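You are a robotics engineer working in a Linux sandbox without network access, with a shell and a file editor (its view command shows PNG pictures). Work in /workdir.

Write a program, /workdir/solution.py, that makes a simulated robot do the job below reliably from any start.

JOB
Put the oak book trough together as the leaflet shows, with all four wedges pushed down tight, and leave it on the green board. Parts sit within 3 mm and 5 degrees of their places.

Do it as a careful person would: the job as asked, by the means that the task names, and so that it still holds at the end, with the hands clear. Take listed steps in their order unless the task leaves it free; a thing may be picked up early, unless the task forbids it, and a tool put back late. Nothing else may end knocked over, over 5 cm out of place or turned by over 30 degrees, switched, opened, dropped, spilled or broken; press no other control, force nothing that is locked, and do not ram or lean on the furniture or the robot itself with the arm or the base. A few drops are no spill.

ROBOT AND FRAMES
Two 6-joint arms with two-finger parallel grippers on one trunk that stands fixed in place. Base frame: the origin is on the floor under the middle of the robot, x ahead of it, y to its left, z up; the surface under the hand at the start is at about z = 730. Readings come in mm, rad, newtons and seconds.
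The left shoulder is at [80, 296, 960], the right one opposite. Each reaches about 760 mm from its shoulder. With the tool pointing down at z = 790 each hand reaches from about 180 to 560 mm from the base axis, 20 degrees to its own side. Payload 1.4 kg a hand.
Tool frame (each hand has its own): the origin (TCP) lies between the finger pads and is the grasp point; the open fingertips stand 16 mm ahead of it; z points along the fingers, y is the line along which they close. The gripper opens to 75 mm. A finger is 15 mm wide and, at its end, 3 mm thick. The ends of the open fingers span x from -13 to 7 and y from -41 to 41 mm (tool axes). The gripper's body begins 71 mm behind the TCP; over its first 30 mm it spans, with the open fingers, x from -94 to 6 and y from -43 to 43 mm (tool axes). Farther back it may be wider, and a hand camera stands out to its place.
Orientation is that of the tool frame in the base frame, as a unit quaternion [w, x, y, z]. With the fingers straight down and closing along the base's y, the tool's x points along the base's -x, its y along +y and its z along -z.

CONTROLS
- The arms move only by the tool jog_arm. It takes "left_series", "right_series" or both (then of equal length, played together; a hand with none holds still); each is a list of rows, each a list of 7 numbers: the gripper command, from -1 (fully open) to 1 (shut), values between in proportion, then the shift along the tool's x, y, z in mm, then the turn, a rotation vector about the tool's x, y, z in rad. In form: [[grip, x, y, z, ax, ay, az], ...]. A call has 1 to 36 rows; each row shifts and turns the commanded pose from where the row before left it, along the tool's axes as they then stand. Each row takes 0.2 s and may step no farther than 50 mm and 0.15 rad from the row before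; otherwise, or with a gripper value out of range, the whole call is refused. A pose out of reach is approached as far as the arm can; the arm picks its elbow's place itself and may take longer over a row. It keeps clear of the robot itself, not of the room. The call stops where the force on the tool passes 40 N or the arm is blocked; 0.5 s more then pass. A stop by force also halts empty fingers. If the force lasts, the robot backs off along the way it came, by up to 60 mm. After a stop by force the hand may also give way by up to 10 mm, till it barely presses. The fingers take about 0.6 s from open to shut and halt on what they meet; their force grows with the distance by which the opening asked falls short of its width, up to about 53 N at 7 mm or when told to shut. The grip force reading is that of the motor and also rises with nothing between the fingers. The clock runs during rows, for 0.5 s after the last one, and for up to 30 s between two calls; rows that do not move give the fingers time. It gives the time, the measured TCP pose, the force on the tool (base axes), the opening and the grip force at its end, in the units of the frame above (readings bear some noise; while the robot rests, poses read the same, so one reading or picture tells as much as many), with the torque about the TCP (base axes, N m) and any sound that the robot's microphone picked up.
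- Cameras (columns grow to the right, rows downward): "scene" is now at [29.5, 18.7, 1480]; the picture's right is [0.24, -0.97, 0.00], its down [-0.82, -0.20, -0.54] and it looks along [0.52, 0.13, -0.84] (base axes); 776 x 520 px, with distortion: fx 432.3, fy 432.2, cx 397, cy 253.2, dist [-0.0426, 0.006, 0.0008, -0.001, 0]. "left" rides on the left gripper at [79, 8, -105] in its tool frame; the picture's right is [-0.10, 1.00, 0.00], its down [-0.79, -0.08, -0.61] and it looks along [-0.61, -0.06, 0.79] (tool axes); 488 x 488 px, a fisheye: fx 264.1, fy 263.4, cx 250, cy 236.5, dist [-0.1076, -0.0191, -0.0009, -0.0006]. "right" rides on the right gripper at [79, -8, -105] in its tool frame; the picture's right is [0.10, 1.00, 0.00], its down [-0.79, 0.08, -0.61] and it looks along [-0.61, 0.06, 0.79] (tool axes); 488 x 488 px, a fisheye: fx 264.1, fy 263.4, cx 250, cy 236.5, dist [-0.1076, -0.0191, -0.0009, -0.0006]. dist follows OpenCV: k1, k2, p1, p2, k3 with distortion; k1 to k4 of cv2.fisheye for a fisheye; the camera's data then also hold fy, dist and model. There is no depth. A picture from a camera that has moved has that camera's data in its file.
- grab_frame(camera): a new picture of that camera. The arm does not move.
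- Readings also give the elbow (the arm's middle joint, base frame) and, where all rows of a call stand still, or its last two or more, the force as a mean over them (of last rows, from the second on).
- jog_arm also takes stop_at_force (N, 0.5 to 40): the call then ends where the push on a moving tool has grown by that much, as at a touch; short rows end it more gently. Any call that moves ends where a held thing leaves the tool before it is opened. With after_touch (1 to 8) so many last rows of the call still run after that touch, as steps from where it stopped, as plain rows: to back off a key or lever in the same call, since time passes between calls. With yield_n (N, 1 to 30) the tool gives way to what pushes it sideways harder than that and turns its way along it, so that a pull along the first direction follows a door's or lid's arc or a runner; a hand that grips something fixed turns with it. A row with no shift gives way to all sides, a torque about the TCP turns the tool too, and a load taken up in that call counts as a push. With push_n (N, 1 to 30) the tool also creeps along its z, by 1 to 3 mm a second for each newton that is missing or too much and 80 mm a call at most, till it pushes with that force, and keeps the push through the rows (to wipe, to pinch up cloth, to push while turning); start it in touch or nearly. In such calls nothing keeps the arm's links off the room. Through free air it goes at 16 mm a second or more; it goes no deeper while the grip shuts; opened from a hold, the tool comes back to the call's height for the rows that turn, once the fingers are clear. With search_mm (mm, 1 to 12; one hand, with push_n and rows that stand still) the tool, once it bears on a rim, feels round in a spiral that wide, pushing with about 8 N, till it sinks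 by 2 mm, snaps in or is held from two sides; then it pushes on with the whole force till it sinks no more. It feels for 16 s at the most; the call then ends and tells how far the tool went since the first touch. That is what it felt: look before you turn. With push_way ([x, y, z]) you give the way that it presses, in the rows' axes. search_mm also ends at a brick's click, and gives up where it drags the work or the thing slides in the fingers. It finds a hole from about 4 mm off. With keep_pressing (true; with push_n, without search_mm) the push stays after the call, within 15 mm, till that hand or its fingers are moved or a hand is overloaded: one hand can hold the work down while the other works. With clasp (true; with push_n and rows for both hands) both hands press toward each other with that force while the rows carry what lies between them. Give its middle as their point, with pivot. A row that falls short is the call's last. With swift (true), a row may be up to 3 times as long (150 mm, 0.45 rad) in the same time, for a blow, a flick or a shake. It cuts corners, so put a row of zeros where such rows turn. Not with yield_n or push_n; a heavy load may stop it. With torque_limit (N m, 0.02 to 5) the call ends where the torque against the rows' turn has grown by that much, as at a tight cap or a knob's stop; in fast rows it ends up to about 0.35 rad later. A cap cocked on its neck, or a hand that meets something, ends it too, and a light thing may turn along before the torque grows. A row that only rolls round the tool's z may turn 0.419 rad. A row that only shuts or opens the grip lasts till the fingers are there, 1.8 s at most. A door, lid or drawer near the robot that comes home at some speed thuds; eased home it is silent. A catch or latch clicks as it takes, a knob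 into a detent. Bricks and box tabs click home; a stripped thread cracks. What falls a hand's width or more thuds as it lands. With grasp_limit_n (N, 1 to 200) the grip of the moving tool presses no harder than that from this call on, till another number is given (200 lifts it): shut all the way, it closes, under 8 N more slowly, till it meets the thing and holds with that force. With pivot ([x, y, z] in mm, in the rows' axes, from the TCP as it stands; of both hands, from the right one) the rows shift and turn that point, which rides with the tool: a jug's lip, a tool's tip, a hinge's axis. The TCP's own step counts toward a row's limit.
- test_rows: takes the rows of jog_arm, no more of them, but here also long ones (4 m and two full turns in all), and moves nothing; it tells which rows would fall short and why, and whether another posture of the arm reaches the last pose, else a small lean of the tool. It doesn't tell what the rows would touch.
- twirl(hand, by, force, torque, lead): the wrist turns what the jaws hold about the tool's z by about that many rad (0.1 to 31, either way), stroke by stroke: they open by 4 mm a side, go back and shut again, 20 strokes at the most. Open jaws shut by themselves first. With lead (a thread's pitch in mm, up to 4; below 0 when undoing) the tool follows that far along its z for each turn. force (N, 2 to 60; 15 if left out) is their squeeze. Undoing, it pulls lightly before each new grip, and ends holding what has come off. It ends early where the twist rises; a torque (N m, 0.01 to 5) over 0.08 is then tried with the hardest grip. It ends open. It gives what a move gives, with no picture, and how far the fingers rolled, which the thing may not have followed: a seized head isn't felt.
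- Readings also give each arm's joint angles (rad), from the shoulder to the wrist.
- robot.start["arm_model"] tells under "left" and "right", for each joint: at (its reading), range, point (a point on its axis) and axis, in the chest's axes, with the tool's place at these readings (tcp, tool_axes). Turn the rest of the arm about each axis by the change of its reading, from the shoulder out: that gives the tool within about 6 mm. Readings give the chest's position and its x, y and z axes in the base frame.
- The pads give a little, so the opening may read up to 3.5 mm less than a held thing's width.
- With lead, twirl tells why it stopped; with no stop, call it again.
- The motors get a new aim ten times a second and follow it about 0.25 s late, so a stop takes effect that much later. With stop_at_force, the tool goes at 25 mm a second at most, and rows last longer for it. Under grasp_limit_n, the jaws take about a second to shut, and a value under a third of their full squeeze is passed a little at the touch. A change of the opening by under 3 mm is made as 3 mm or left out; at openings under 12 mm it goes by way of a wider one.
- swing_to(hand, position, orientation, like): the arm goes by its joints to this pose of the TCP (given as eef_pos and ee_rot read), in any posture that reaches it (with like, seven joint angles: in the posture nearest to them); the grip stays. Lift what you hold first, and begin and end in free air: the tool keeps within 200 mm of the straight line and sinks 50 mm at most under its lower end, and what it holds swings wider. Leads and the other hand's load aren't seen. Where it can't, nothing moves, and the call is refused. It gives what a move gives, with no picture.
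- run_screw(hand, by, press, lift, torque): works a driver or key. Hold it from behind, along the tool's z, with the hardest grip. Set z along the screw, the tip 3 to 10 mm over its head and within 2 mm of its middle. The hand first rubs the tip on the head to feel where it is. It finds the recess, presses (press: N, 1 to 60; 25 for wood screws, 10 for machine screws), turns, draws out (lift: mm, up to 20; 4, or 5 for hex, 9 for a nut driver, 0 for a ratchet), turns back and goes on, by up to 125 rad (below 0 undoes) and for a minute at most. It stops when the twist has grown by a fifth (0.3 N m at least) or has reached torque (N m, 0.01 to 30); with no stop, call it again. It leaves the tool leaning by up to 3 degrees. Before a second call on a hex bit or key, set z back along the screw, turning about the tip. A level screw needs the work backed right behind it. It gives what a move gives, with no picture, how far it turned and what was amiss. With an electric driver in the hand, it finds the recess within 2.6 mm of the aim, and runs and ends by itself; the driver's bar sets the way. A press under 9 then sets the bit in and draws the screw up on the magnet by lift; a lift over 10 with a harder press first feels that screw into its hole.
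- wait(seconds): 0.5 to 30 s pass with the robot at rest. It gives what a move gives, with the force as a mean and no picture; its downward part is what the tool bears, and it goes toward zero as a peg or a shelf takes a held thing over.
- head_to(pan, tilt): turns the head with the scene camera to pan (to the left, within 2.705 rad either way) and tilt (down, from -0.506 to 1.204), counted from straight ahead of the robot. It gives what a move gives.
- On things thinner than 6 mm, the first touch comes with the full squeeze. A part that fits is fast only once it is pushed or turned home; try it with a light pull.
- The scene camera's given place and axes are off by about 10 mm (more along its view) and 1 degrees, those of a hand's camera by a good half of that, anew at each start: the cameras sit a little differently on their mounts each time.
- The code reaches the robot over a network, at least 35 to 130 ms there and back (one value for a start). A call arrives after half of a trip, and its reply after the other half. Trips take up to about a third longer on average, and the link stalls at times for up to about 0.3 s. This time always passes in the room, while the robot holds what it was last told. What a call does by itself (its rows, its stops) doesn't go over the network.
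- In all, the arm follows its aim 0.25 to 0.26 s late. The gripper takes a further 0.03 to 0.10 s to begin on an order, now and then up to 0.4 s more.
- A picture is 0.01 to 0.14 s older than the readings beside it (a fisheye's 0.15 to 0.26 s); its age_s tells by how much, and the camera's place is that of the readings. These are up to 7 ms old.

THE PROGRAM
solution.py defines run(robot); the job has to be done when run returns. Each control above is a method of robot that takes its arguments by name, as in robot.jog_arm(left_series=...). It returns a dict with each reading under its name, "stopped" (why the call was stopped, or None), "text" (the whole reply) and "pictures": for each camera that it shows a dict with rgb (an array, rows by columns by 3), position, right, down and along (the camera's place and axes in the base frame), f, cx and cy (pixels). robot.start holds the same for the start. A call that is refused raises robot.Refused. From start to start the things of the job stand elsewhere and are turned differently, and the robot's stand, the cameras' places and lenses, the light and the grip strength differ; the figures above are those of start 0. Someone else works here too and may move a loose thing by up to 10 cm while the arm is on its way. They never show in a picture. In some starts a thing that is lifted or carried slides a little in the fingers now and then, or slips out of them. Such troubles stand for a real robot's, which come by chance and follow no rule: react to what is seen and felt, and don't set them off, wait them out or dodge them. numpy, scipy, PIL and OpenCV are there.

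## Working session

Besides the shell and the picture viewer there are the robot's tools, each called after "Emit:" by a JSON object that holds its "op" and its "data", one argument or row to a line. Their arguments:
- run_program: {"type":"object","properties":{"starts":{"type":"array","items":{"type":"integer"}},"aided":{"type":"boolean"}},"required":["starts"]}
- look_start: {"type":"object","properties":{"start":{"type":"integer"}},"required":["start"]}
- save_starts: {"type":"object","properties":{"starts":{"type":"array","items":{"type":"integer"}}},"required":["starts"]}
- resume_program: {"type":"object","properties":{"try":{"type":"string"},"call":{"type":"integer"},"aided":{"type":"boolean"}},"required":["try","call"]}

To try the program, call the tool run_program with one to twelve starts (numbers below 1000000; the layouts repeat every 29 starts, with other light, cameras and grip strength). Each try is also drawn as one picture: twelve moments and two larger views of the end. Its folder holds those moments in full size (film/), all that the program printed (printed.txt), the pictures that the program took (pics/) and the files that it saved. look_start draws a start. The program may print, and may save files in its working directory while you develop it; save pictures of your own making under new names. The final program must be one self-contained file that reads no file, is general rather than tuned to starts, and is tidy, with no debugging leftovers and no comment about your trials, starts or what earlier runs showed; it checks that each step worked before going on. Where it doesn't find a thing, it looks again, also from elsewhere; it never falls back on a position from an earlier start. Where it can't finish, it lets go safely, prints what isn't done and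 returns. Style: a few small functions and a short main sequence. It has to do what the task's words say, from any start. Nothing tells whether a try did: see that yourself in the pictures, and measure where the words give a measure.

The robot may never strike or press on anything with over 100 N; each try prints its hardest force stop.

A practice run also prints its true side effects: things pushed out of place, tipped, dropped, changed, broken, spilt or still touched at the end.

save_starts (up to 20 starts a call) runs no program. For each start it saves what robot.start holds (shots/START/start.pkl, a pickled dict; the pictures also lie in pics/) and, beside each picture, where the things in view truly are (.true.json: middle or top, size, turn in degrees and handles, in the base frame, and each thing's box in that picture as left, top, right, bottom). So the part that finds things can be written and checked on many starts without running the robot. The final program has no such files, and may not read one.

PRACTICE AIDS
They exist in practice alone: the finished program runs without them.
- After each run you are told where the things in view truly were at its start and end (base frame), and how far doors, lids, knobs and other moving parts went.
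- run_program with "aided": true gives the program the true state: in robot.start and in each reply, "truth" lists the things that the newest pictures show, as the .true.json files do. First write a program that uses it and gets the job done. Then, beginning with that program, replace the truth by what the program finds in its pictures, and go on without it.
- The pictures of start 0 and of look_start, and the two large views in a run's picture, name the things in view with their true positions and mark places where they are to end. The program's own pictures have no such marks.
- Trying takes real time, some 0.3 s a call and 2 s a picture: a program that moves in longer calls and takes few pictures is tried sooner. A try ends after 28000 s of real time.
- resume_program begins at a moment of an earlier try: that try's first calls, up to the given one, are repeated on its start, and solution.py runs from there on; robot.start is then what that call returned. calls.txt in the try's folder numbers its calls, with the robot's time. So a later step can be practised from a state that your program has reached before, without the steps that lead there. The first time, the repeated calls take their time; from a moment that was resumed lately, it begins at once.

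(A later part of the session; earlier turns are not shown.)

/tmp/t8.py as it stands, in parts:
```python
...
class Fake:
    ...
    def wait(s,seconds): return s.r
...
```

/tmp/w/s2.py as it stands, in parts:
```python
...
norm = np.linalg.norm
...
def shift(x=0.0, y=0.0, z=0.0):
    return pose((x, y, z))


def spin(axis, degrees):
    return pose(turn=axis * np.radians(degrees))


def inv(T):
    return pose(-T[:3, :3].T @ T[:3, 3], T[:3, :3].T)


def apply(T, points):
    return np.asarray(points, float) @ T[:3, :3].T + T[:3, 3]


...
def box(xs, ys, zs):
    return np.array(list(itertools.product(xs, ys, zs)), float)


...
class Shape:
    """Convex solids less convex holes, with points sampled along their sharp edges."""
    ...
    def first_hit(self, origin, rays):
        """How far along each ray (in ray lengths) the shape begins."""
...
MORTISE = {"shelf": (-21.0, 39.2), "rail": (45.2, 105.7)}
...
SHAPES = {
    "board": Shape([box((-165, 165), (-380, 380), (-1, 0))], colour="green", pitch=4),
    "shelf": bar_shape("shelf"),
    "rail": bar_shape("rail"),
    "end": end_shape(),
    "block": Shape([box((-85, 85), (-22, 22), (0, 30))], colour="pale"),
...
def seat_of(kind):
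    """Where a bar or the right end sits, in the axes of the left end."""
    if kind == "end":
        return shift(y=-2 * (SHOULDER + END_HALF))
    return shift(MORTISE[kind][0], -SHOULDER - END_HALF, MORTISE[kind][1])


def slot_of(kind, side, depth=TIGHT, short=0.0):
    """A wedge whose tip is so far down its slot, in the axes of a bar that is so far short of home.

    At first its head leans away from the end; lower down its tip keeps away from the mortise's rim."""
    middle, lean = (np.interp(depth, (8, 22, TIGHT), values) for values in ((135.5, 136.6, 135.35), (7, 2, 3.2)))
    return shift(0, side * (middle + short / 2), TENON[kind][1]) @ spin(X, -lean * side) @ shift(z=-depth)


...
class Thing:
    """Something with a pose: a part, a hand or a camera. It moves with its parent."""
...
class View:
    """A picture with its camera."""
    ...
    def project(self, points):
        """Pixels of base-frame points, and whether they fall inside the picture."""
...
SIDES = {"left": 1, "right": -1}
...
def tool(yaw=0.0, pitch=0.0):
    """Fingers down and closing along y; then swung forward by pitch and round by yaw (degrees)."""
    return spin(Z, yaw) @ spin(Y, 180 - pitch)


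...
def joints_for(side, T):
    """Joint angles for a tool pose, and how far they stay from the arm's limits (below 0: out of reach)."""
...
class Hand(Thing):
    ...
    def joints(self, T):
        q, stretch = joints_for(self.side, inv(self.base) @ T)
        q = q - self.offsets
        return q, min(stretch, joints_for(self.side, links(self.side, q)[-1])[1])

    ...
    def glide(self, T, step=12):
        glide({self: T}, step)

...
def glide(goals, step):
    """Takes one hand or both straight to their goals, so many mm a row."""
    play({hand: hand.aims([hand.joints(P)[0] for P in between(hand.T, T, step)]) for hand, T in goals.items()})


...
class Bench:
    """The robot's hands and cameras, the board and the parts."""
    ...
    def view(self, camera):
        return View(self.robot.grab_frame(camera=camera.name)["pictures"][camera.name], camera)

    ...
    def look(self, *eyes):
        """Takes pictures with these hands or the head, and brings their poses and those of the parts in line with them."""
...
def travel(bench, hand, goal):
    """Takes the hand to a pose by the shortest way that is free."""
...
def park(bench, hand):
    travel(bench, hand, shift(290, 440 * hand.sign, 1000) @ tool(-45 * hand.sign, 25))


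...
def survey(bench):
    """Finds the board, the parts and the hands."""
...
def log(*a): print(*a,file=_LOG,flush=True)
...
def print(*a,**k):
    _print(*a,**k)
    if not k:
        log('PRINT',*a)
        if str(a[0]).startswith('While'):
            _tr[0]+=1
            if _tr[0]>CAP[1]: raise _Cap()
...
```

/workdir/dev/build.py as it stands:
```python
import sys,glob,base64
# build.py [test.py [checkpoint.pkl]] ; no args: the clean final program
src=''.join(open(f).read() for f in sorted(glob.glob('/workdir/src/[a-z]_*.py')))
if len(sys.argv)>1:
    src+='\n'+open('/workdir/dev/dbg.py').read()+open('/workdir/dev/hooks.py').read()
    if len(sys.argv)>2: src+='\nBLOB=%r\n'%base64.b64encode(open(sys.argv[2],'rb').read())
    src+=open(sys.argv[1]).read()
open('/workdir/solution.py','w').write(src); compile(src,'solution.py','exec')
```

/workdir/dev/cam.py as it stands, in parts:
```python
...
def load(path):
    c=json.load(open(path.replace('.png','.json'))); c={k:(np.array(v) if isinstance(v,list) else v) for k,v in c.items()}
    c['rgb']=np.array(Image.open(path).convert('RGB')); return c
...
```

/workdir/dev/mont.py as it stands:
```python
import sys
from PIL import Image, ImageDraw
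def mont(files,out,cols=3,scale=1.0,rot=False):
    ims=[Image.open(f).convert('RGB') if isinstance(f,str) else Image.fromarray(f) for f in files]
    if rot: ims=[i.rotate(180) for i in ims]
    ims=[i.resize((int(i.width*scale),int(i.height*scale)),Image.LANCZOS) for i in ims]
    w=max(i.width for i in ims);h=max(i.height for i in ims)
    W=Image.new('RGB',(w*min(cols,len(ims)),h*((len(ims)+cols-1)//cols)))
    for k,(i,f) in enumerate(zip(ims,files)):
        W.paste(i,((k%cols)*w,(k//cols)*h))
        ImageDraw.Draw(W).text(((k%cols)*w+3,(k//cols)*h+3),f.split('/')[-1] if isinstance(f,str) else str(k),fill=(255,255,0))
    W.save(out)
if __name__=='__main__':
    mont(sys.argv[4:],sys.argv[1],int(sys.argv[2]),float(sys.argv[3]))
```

```bash
cd /workdir; cat > /tmp/t43.py <<'E'
def run(robot):
    global SURROUNDS
    b=Bench(robot); survey(b)
    SURROUNDS=Shape([box((215, 600), (-900, 900), (0, 280))], pitch=50)
    out=[]
    for h in b.hands:
        first=True
        for pitch,x,y,z,yaw in ((50,150,39,100,0),(50,185,39,85,0),(60,195,30,100,0),(70,200,45,125,0),(70,203,39,135,0),(60,195,50,110,0),(60,195,10,105,0),(60,195,70,105,0),(45,188,39,70,0)):
            T=b.board.T@shift(x-(12 if h.sign>0 else 12),y,z)@tool(-25*h.sign,pitch)
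            log(h.side,h.joints(T)[1])
            if h.joints(T)[1]<0.02: continue
            try:
                if first: travel(b,h,T); first=False; b.look(h)
                else: h.glide(T,6)
            except Trouble as t: log(t); continue
            for k in range(2):
                robot.wait(seconds=0.5); v=b.view(h.camera); out.append((h.side,v.lens,h.camera.T))
        park(b,h)
    pickle.dump((out,b.board.T),open('leaf.pkl','wb'))
E
python3 dev/build.py /tmp/t43.py; cat > /tmp/h7.py <<'E'
import sys; sys.path.insert(0,'dev')
from lib import *
B=shift(436,-25,740)
for side,s in SIDES.items():
  print([round(joints_for(side,B@shift(x-12,y,z)@tool(-25*s,pitch))[1],2) for pitch,x,y,z,yaw in ((50,150,39,100,0),(50,185,39,85,0),(60,195,30,100,0),(70,200,45,125,0),(70,203,39,135,0),(60,195,50,110,0),(60,195,10,105,0),(60,195,70,105,0),(45,188,39,70,0))])
E
python3 /tmp/h7.py
```

```text
[np.float64(0.67), np.float64(0.48), np.float64(0.61), np.float64(0.78), np.float64(0.74), np.float64(0.66), np.float64(0.54), np.float64(0.72), np.float64(0.35)]
[np.float64(0.57), np.float64(0.39), np.float64(0.57), np.float64(0.66), np.float64(0.66), np.float64(0.5), np.float64(0.63), np.float64(0.43), np.float64(0.26)]
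```

Emit:
{"op": "run_program", "data": {
  "starts": [149,178],
  "aided": true
}}

```text
start 149: the program ran to its end; ended at 137 s after 101 calls; force stops 0; side effects: none; picture: runs/043_start149/film.png
truly, at the start (base frame, mm): green board top [444.0, -24.0, 740.0], turned -90.0 degrees; trough shelf middle [479.0, -24.0, 749.0], turned -90.0 degrees; trough rail middle [339.0, -24.0, 762.0], turned -90.0 degrees; trough end middle [475.0, 221.0, 808.0], turned -90.0 degrees; dark wedge middle [384.0, -359.0, 777.0], turned -90.0 degrees; dark wedge middle [424.0, -359.0, 777.0], turned -90.0 degrees; trough end middle [474.0, -269.0, 808.0], turned -90.0 degrees; dark wedge middle [464.0, -359.0, 777.0], turned -90.0 degrees; dark wedge middle [504.0, -359.0, 777.0], turned -90.0 degrees; book trough parts board middle [444.0, -24.0, 735.0], turned -90.0 degrees; wedge block middle [444.0, -359.0, 755.0], turned -90.0 degrees
truly, at the end (base frame, mm): green board top [444.0, -24.0, 740.0], turned -90.0 degrees; trough shelf middle [479.0, -24.0, 749.0], turned -90.0 degrees; trough rail middle [339.0, -24.0, 762.0], turned -90.0 degrees; trough end middle [475.0, 221.0, 808.0], turned -90.0 degrees; dark wedge middle [384.0, -359.0, 777.0], turned -90.0 degrees; dark wedge middle [424.0, -359.0, 777.0], turned -90.0 degrees; trough end middle [474.0, -269.0, 808.0], turned -90.0 degrees; dark wedge middle [464.0, -359.0, 777.0], turned -90.0 degrees; dark wedge middle [504.0, -359.0, 777.0], turned -90.0 degrees; wedge block middle [444.0, -359.0, 755.0], turned -90.0 degrees; split spindle middle [564.0, -635.0, 812.0], turned -90.0 degrees; turned knob middle [575.0, -712.0, 923.0], turned -90.0 degrees; split spindle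 middle [616.0, -635.0, 812.0], turned 10.0 degrees; spindle block middle [590.0, -635.0, 741.0], turned -90.0 degrees

start 178: the program ran to its end; ended at 134 s after 101 calls; force stops 0; side effects: none; picture: runs/043_start178/film.png
truly, at the start (base frame, mm): green board top [444.0, -24.0, 740.0], turned -90.0 degrees; trough shelf middle [479.0, -24.0, 749.0], turned -90.0 degrees; trough rail middle [339.0, -24.0, 762.0], turned -90.0 degrees; trough end middle [475.0, 221.0, 808.0], turned -90.0 degrees; dark wedge middle [384.0, -359.0, 777.0], turned -90.0 degrees; dark wedge middle [424.0, -359.0, 777.0], turned -90.0 degrees; trough end middle [474.0, -269.0, 808.0], turned -90.0 degrees; dark wedge middle [464.0, -359.0, 777.0], turned -90.0 degrees; dark wedge middle [504.0, -359.0, 777.0], turned -90.0 degrees; book trough parts board middle [444.0, -24.0, 735.0], turned -90.0 degrees; wedge block middle [444.0, -359.0, 755.0], turned -90.0 degrees; split spindle middle [564.0, -635.0, 812.0], turned -90.0 degrees; turned knob middle [575.0, -712.0, 923.0], turned -90.0 degrees
truly, at the end (base frame, mm): green board top [444.0, -24.0, 740.0], turned -90.0 degrees; trough shelf middle [479.0, -24.0, 749.0], turned -90.0 degrees; trough rail middle [339.0, -24.0, 762.0], turned -90.0 degrees; trough end middle [475.0, 221.0, 808.0], turned -90.0 degrees; dark wedge middle [384.0, -359.0, 777.0], turned -90.0 degrees; dark wedge middle [424.0, -359.0, 777.0], turned -90.0 degrees; trough end middle [474.0, -269.0, 808.0], turned -90.0 degrees; dark wedge middle [464.0, -359.0, 777.0], turned -90.0 degrees; dark wedge middle [504.0, -359.0, 777.0], turned -90.0 degrees; wedge block middle [444.0, -359.0, 755.0], turned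 -90.0 degrees; split spindle middle [564.0, -635.0, 812.0], turned -90.0 degrees; turned knob middle [575.0, -712.0, 923.0], turned -90.0 degrees; split spindle middle [616.0, -635.0, 812.0], turned 10.0 degrees; spindle block middle [590.0, -635.0, 741.0], turned -90.0 degrees
```

```bash
cd /workdir; cat > /tmp/h8.py <<'E'
import sys; sys.path.insert(0,'dev')
from lib import *
ims=[]
for s in (149,178):
    out,B=pickle.load(open('runs/043_start%d/leaf.pkl'%s,'rb')); print(len(out))
    ims+=[np.ascontiguousarray(out[k][1]['rgb'][::-1,::-1]) for k in (3,9,17,27)]
mont(ims,'/tmp/m.png',4,0.9)
E
python3 /tmp/h8.py
```

```text
36
36
```

View /tmp/m.png

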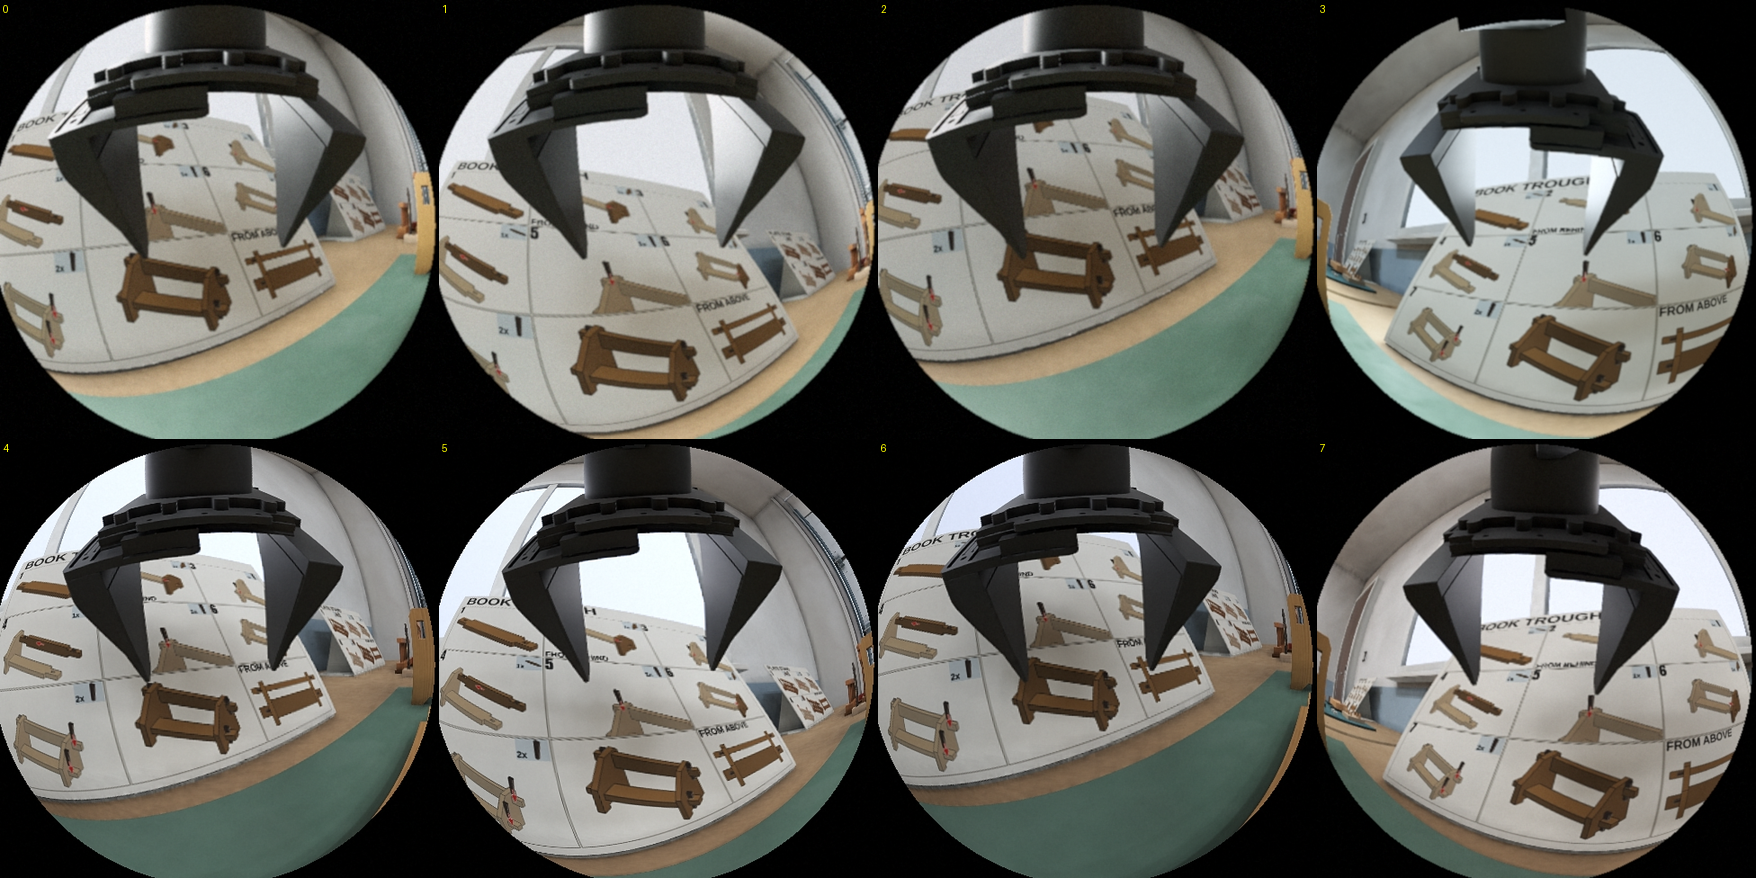

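```bash
cd /workdir; cat > /tmp/h9.py <<'E'
import sys; sys.path.insert(0,'dev')
from lib import *
S=6
fr=[]
for s in (178,149):
    out,B=pickle.load(open('runs/043_start%d/leaf.pkl'%s,'rb'))
    L=B@shift(194,39,-10)@spin(Y,18.6)
    for side,lens,C in out: fr.append((s,side,View(lens,Thing('c',C)),L))
u,w=np.meshgrid(np.arange(0,190*S),np.arange(0,150*S))
def warp(v,L,H=np.eye(3),interp=cv2.INTER_CUBIC):
    q=np.stack([u,w,np.ones_like(u)],-1)@H.T; a,b=q[...,0]/q[...,2],q[...,1]/q[...,2]
    P=apply(L,np.stack([0*a,95-a/S,135-b/S],-1)); px,_=v.project(P)
    return cv2.remap(v.lens['rgb'].astype(np.float32),px[...,0].astype(np.float32),px[...,1].astype(np.float32),interp)
ims=[warp(v,L) for s,side,v,L in fr[::2]]
pickle.dump(ims,open('/tmp/lf.pkl','wb'))
mont([i.clip(0,255).astype(np.uint8) for i in ims[:18]],'/tmp/m.png',6,0.25)
E
OMP_NUM_THREADS=1 python3 /tmp/h9.py
```

```text
(no output)
```

View /tmp/m.png

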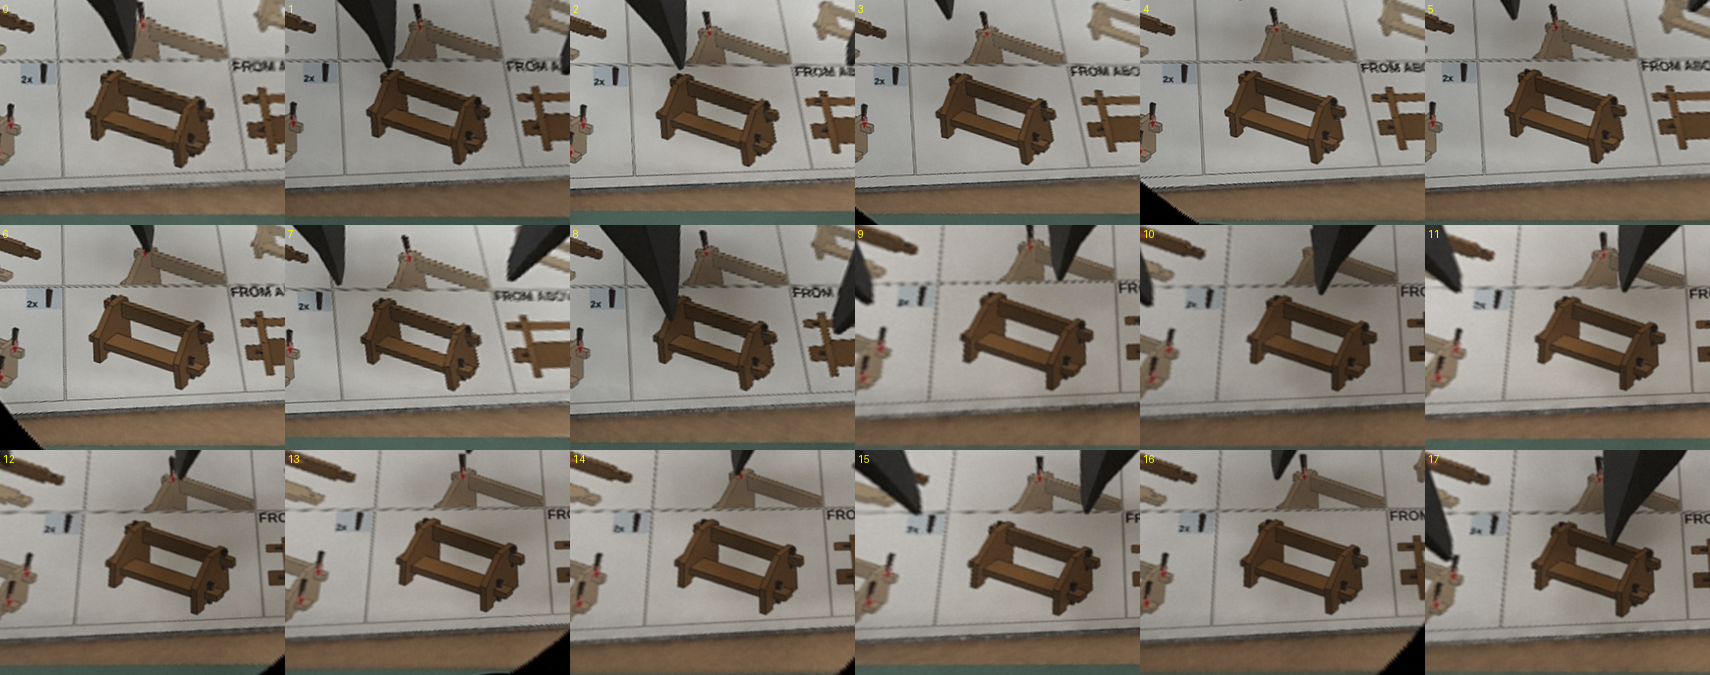

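```bash
cd /workdir; cat > /tmp/h10.py <<'E'
import pickle,cv2,numpy as np
ims=pickle.load(open('/tmp/lf.pkl','rb'))
def g(i):
    x=np.log(i.clip(0)[...,1]+10); return cv2.GaussianBlur(x,(0,0),3)-cv2.GaussianBlur(x,(0,0),60)
ref=ims[4]; x0,x1,y0,y1=310,850,250,690
tm=g(ref)[y0:y1,x0:x1]
res=[]
for k,i in enumerate(ims):
    gi=g(i); m=cv2.matchTemplate(gi,tm,cv2.TM_CCOEFF_NORMED); y,x=np.unravel_index(m.argmax(),m.shape)
    W=np.array([[1,0,x],[0,1,y]],np.float32)
    try:
        cc,W=cv2.findTransformECC(tm,gi,W,cv2.MOTION_AFFINE,(3,80,1e-5))
        cc,W=cv2.findTransformECC(tm,gi,np.vstack([W,[0,0,1]]).astype(np.float32),cv2.MOTION_HOMOGRAPHY,(3,80,1e-6))
    except Exception as e: print(k,'x'); continue
    w=cv2.warpPerspective(i,W,(x1-x0,y1-y0),flags=cv2.INTER_CUBIC|cv2.WARP_INVERSE_MAP)
    w=w*(200/np.median(w[380:430,20:150].reshape(-1,3),0))
    print(k,round(cc,3),end='; ')
    if cc>0.96: res.append(w)
A=np.mean(res,0); print(len(res))
np.save('/tmp/lfA.npy',A)
sh=A+1.5*(A-cv2.GaussianBlur(A,(0,0),4))
o=(255*(sh.clip(0,255)/255)**0.75).astype(np.uint8)
cv2.imwrite('/tmp/m.png',cv2.resize(o,None,fx=2.4,fy=2.4,interpolation=cv2.INTER_CUBIC)[:,:,::-1])
E
OMP_NUM_THREADS=2 python3 /tmp/h10.py
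```

```text
0 0.989; 1 0.979; 2 0.989; 3 0.996; 4 1.0; 5 0.997; 6 0.996; 7 0.993; 8 0.931; 9 0.992; 10 0.978; 11 0.988; 12 0.994; 13 0.994; 14 0.994; 15 0.992; 16 0.994; 17 0.927; 18 0.932; 19 0.95; 20 0.957; 21 0.99; 22 0.992; 23 0.99; 24 0.992; 25 0.987; 26 0.936; 27 0.984; 28 0.972; 29 0.982; 30 0.99; 31 0.991; 32 0.991; 33 0.987; 34 0.991; 35 0.931; 29
```

View /tmp/m.png

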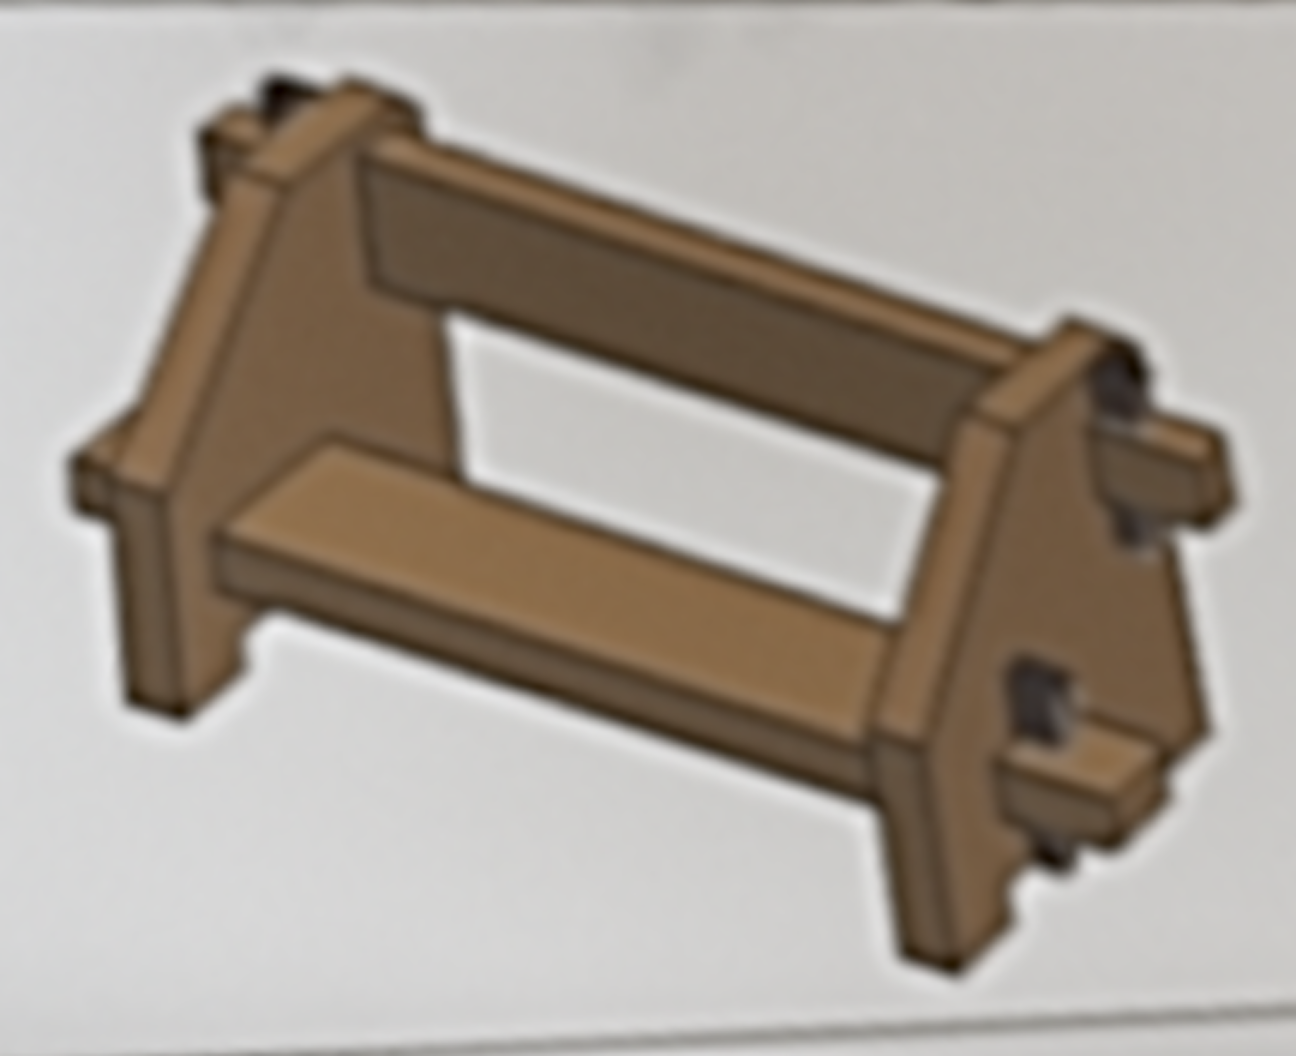

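```bash
cd /workdir; cat > /tmp/h11.py <<'E'
import sys; sys.path.insert(0,'dev')
from lib import *
from scipy.optimize import least_squares
A=np.load('/tmp/lfA.npy')
D=[((-70,9,0),(130,700)),((-70,-9,0),(186,715)),((-70,9,70),(114,478)),((-70,-9,70),(165,492)),((0,9,135),(240,172)),((0,-9,135),(284,185)),((60,9,135),(352,82)),
((-70,-229,0),(902,952)),((-70,-247,0),(957,971)),((-70,-229,70),(872,728)),((-70,-247,70),(927,745)),((0,-229,135),(968,410)),((0,-247,135),(1013,428)),((60,-229,135),(1074,320)),((70,-247,0),(1207,735)),
((-50,-9,48.2),(218,535)),((8,-9,48.2),(330,435)),((36.2,-9,127.7),(357,160)),((36.2,-9,83.7),(372,283))]
P=np.array([d[0] for d in D],float); U=np.array([d[1] for d in D])/2.4
def proj(p,P):
    M=p[:8].reshape(2,4); q=P@M[:,:3].T+M[:,3]; Q=P-(0,-119,60)
    return (q-270)/(1+(Q@p[8:11])[...,None]*1e-3)+270 if 0 else q/(1+(q@p[8:10])[...,None]*1e-4)
p=least_squares(lambda p:(proj(p,P)-U).ravel(),np.r_[np.linalg.lstsq(np.c_[P,np.ones(len(P))],U,rcond=None)[0].T.ravel(),0,0]).x
print((proj(p,P)-U).std())
H,W=A.shape[:2]
def render(p,hs,ss=1):
    M=p[:8].reshape(2,4); d=np.cross(M[0,:3],M[1,:3]); d/=norm(d); d*=np.sign(d[0])
    parts=[(np.eye(4),'end'),(seat_of('end'),'end'),(seat_of('shelf'),'shelf'),(seat_of('rail'),'rail')]
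    parts+=[(seat_of(k)@slot_of(k,s)@shift(z=h),'wedge') for (k,s),h in zip(itertools.product(MORTISE,(1,-1)),hs)]
    eye=np.array([0,-119,60])-d*1e5; E=[]
    for T,n in parts:
        sh=SHAPES[n]; pts=apply(T,sh.points); ok=np.ones(len(pts),bool)
        for T2,n2 in parts:
            o=apply(inv(T2),eye); ok&=SHAPES[n2].first_hit(o,apply(inv(T2),pts)-o)>1-1.2e-5
        E.append((pts[ok],(sh.along@T[:3,:3].T)[ok],n))
    return E
G=np.log(A[...,0]+10).astype(np.float32)
ridge=cv2.GaussianBlur(G,(0,0),1.0)-cv2.GaussianBlur(G,(0,0),3)
E=render(p,[0]*4); pts=np.vstack([e[0] for e in E[:4]]); al=np.vstack([e[1] for e in E[:4]])
def samp(I,u): return cv2.remap(I,u[...,0].astype(np.float32),u[...,1].astype(np.float32),cv2.INTER_CUBIC)
for it in range(3):
    u=proj(p,pts); t=proj(p,pts+al)-u; t/=norm(t,axis=1,keepdims=True); n=t[:,::-1]*[1,-1]
    st=np.arange(-4,4.01,0.2); pr=samp(ridge,u[:,None]+st[:,None]*n[:,None]); k=pr.argmin(1); tg=u+st[k][:,None]*n
    inner=(samp(G,u[:,None]+np.array([-9,9])[:,None]*n[:,None]).max(1)<5.1)&(pr.min(1)<-0.015)
    r=least_squares(lambda p:((proj(p,pts)-tg)*n).sum(1)[inner],p,loss='soft_l1',f_scale=0.5); p=r.x; print(inner.sum(),np.abs(r.fun).mean())
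print('px/mm along z',proj(p,np.array([[0,-250,41.]]))-proj(p,np.array([[0,-250,40.]])))
pickle.dump(p,open('/tmp/lfp.pkl','wb'))
sh=A+1.5*(A-cv2.GaussianBlur(A,(0,0),4)); o=(255*(sh.clip(0,255)/255)**0.6).astype(np.uint8)
ims=[]
for h in (-3,0,3,6):
    im=cv2.resize(o,None,fx=4,fy=4,interpolation=cv2.INTER_CUBIC)
    for pts,_,n in render(p,[h,h,h-3,h-3]):
        for q in (proj(p,pts)+0.5)*4-0.5: cv2.circle(im,tuple(q.round().astype(int)),1,(255,255,0) if n=='wedge' else (0,255,255),-1)
    ims.append(np.ascontiguousarray(im[500:1540,1620:2090]))
mont(ims,'/tmp/m.png',4,1)
E
OMP_NUM_THREADS=2 python3 /tmp/h11.py
```

```text
1.2663596005879663
1205 1.2893313613347712
1191 1.313121149545106
1189 1.3130193085548743
px/mm along z [[-0.25 -1.31]]
```

View /tmp/m.png

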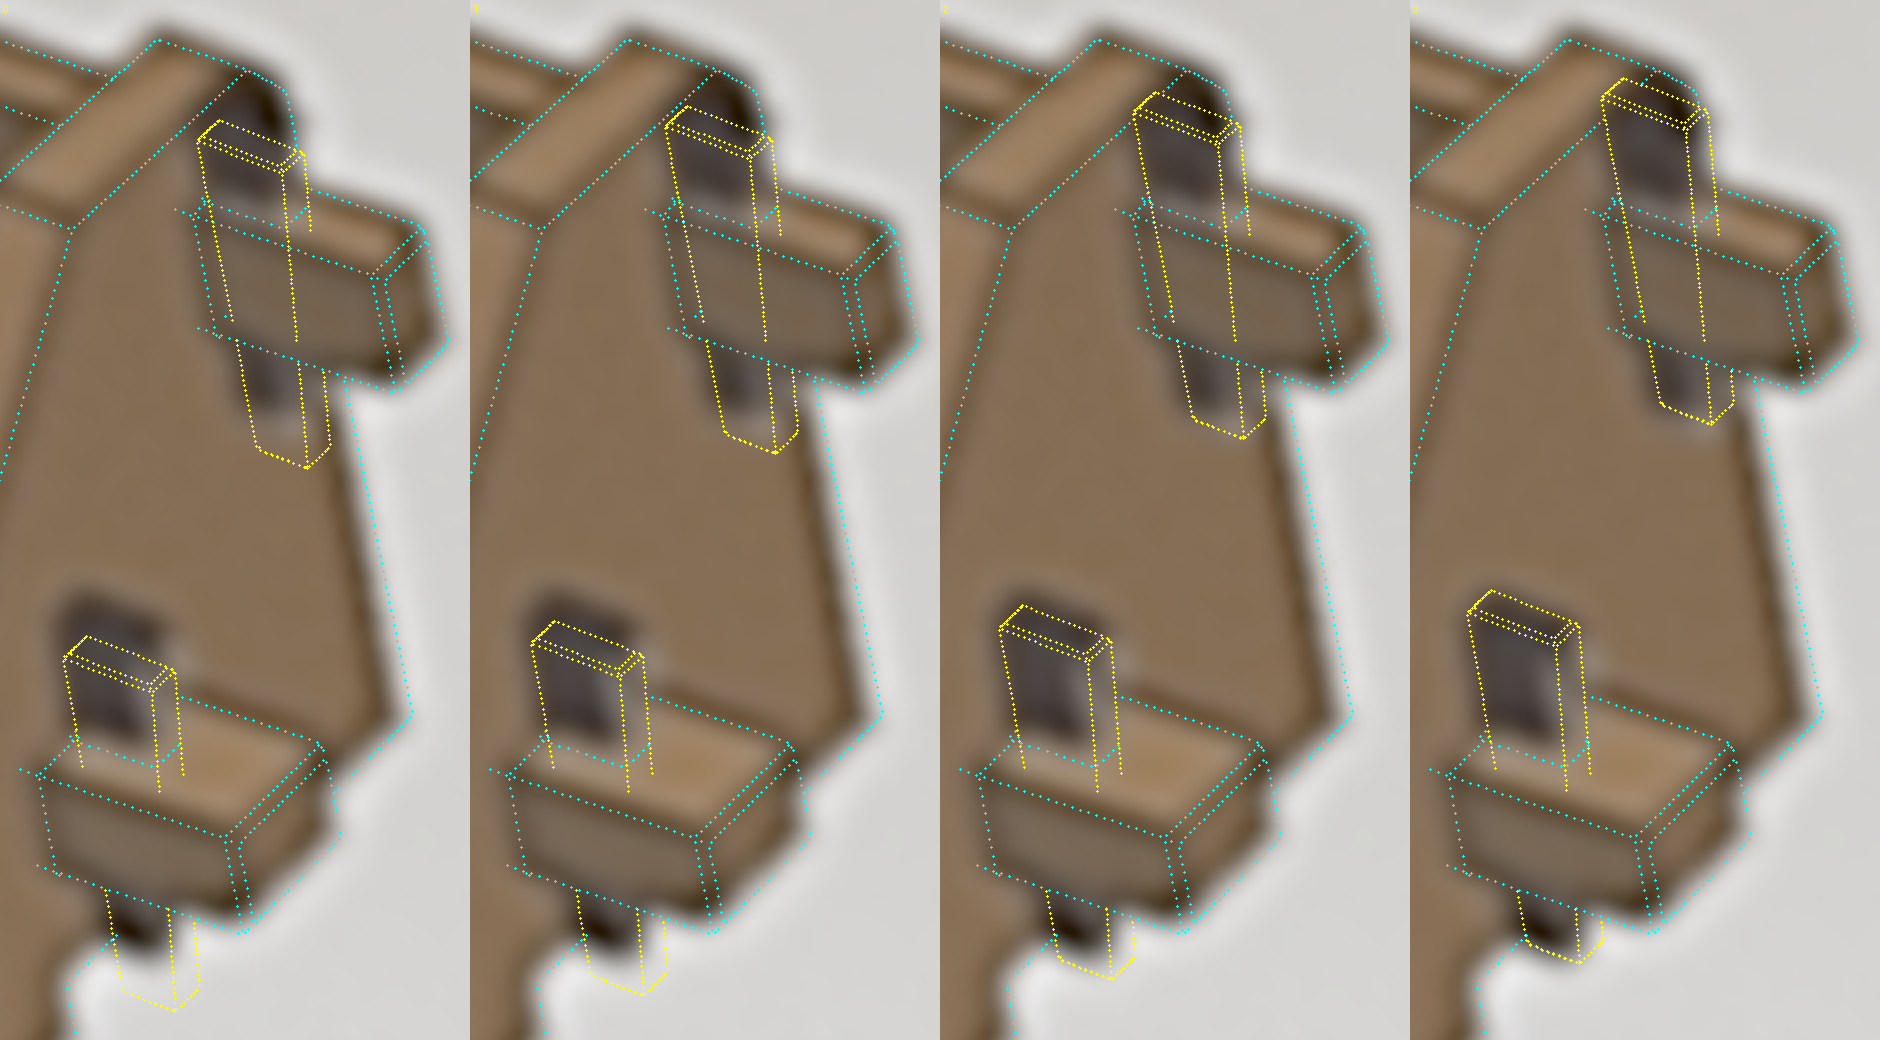

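```bash
cd /workdir; cat > /tmp/h12.py <<'E'
import sys; sys.path.insert(0,'dev')
from lib import *
from scipy.optimize import least_squares
A=np.load('/tmp/lfA.npy'); H,W=A.shape[:2]
p0=pickle.load(open('/tmp/lfp.pkl','rb'))
M=p0[:8].reshape(2,4); M=np.vstack([M,np.r_[0,0,0,1]+1e-4*p0[8:10]@M]); M/=M[2,3]
p=M.ravel()[:11]*np.r_[[1]*8,[1e3]*3]
def mat(p): return np.r_[p[:8],p[8:11]*1e-3,1].reshape(3,4)
def proj(p,P):
    M=mat(p); q=P@M[:,:3].T+M[:,3]; return q[...,:2]/q[...,2:]
def parts_of(hs):
    parts=[(np.eye(4),'end'),(seat_of('end'),'end'),(seat_of('shelf'),'shelf'),(seat_of('rail'),'rail')]
    return parts+[(seat_of(k)@slot_of(k,s)@shift(z=h),'wedge') for (k,s),h in zip(itertools.product(MORTISE,(1,-1)),hs)]
M2=p0[:8].reshape(2,4); d=np.cross(M2[0,:3],M2[1,:3]); d/=norm(d); d*=np.sign(d[0]); print(d)
def edges(hs):
    parts=parts_of(hs); eye=np.array([0,-119,60])-d*1e5; E=[]
    for T,n in parts:
        sh=SHAPES[n]; pts=apply(T,sh.points); ok=np.ones(len(pts),bool)
        for T2,n2 in parts:
            o=apply(inv(T2),eye); ok&=SHAPES[n2].first_hit(o,apply(inv(T2),pts)-o)>1-0.4e-5
        E.append((pts[ok],(sh.along@T[:3,:3].T)[ok],n))
    return E
G=np.log(A[...,0]+10).astype(np.float32)
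ridge=cv2.GaussianBlur(G,(0,0),1.0)-cv2.GaussianBlur(G,(0,0),3)
E=edges([4,4,1,1]); pts=np.vstack([e[0] for e in E[:4]]); al=np.vstack([e[1] for e in E[:4]])
def samp(I,u): return cv2.remap(I,u[...,0].astype(np.float32),u[...,1].astype(np.float32),cv2.INTER_CUBIC)
for it in range(4):
    u=proj(p,pts); t=proj(p,pts+al)-u; t/=norm(t,axis=1,keepdims=True); n=t[:,::-1]*[1,-1]
    st=np.arange(-5,5.01,0.2); pr=samp(ridge,u[:,None]+st[:,None]*n[:,None]); k=pr.argmin(1); tg=u+st[k][:,None]*n
    sides=samp(G,u[:,None]+np.array([-9,9])[:,None]*n[:,None]); outer=(sides[:,1]>5.1)*1.-(sides[:,0]>5.1)
    ok=(pr.min(1)<-0.012)
    r=least_squares(lambda q:(((proj(q,pts)-tg)*n).sum(1)-q[11]*outer)[ok],np.r_[p,0],loss='soft_l1',f_scale=0.4); p=r.x[:11]; print(ok.sum(),np.abs(r.fun).mean(),r.x[8:])
pickle.dump(p,open('/tmp/lfp2.pkl','wb'))
sh=A+1.5*(A-cv2.GaussianBlur(A,(0,0),4)); o=(255*(sh.clip(0,255)/255)**0.6).astype(np.uint8)
im=cv2.resize(o,None,fx=3.4,fy=3.4,interpolation=cv2.INTER_CUBIC)
for pts,_,n in E:
    for q in (proj(p,pts)+0.5)*3.4-0.5: cv2.circle(im,tuple(q.round().astype(int)),1,(255,255,0) if n=='wedge' else (0,255,255),-1)
cv2.imwrite('/tmp/m.png',im[60:1440,60:1800,::-1])
E
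OMP_NUM_THREADS=2 python3 /tmp/h12.py
```

```text
[ 0.68  0.49 -0.55]
2279 1.1755271049259266 [0.26 0.   0.29 3.01]
2290 1.1930466106216953 [0.28 0.   0.26 3.03]
2290 1.1930654258926636 [0.28 0.   0.26 3.03]
2290 1.1883315570106874 [ 0.28 -0.    0.26  3.03]
```

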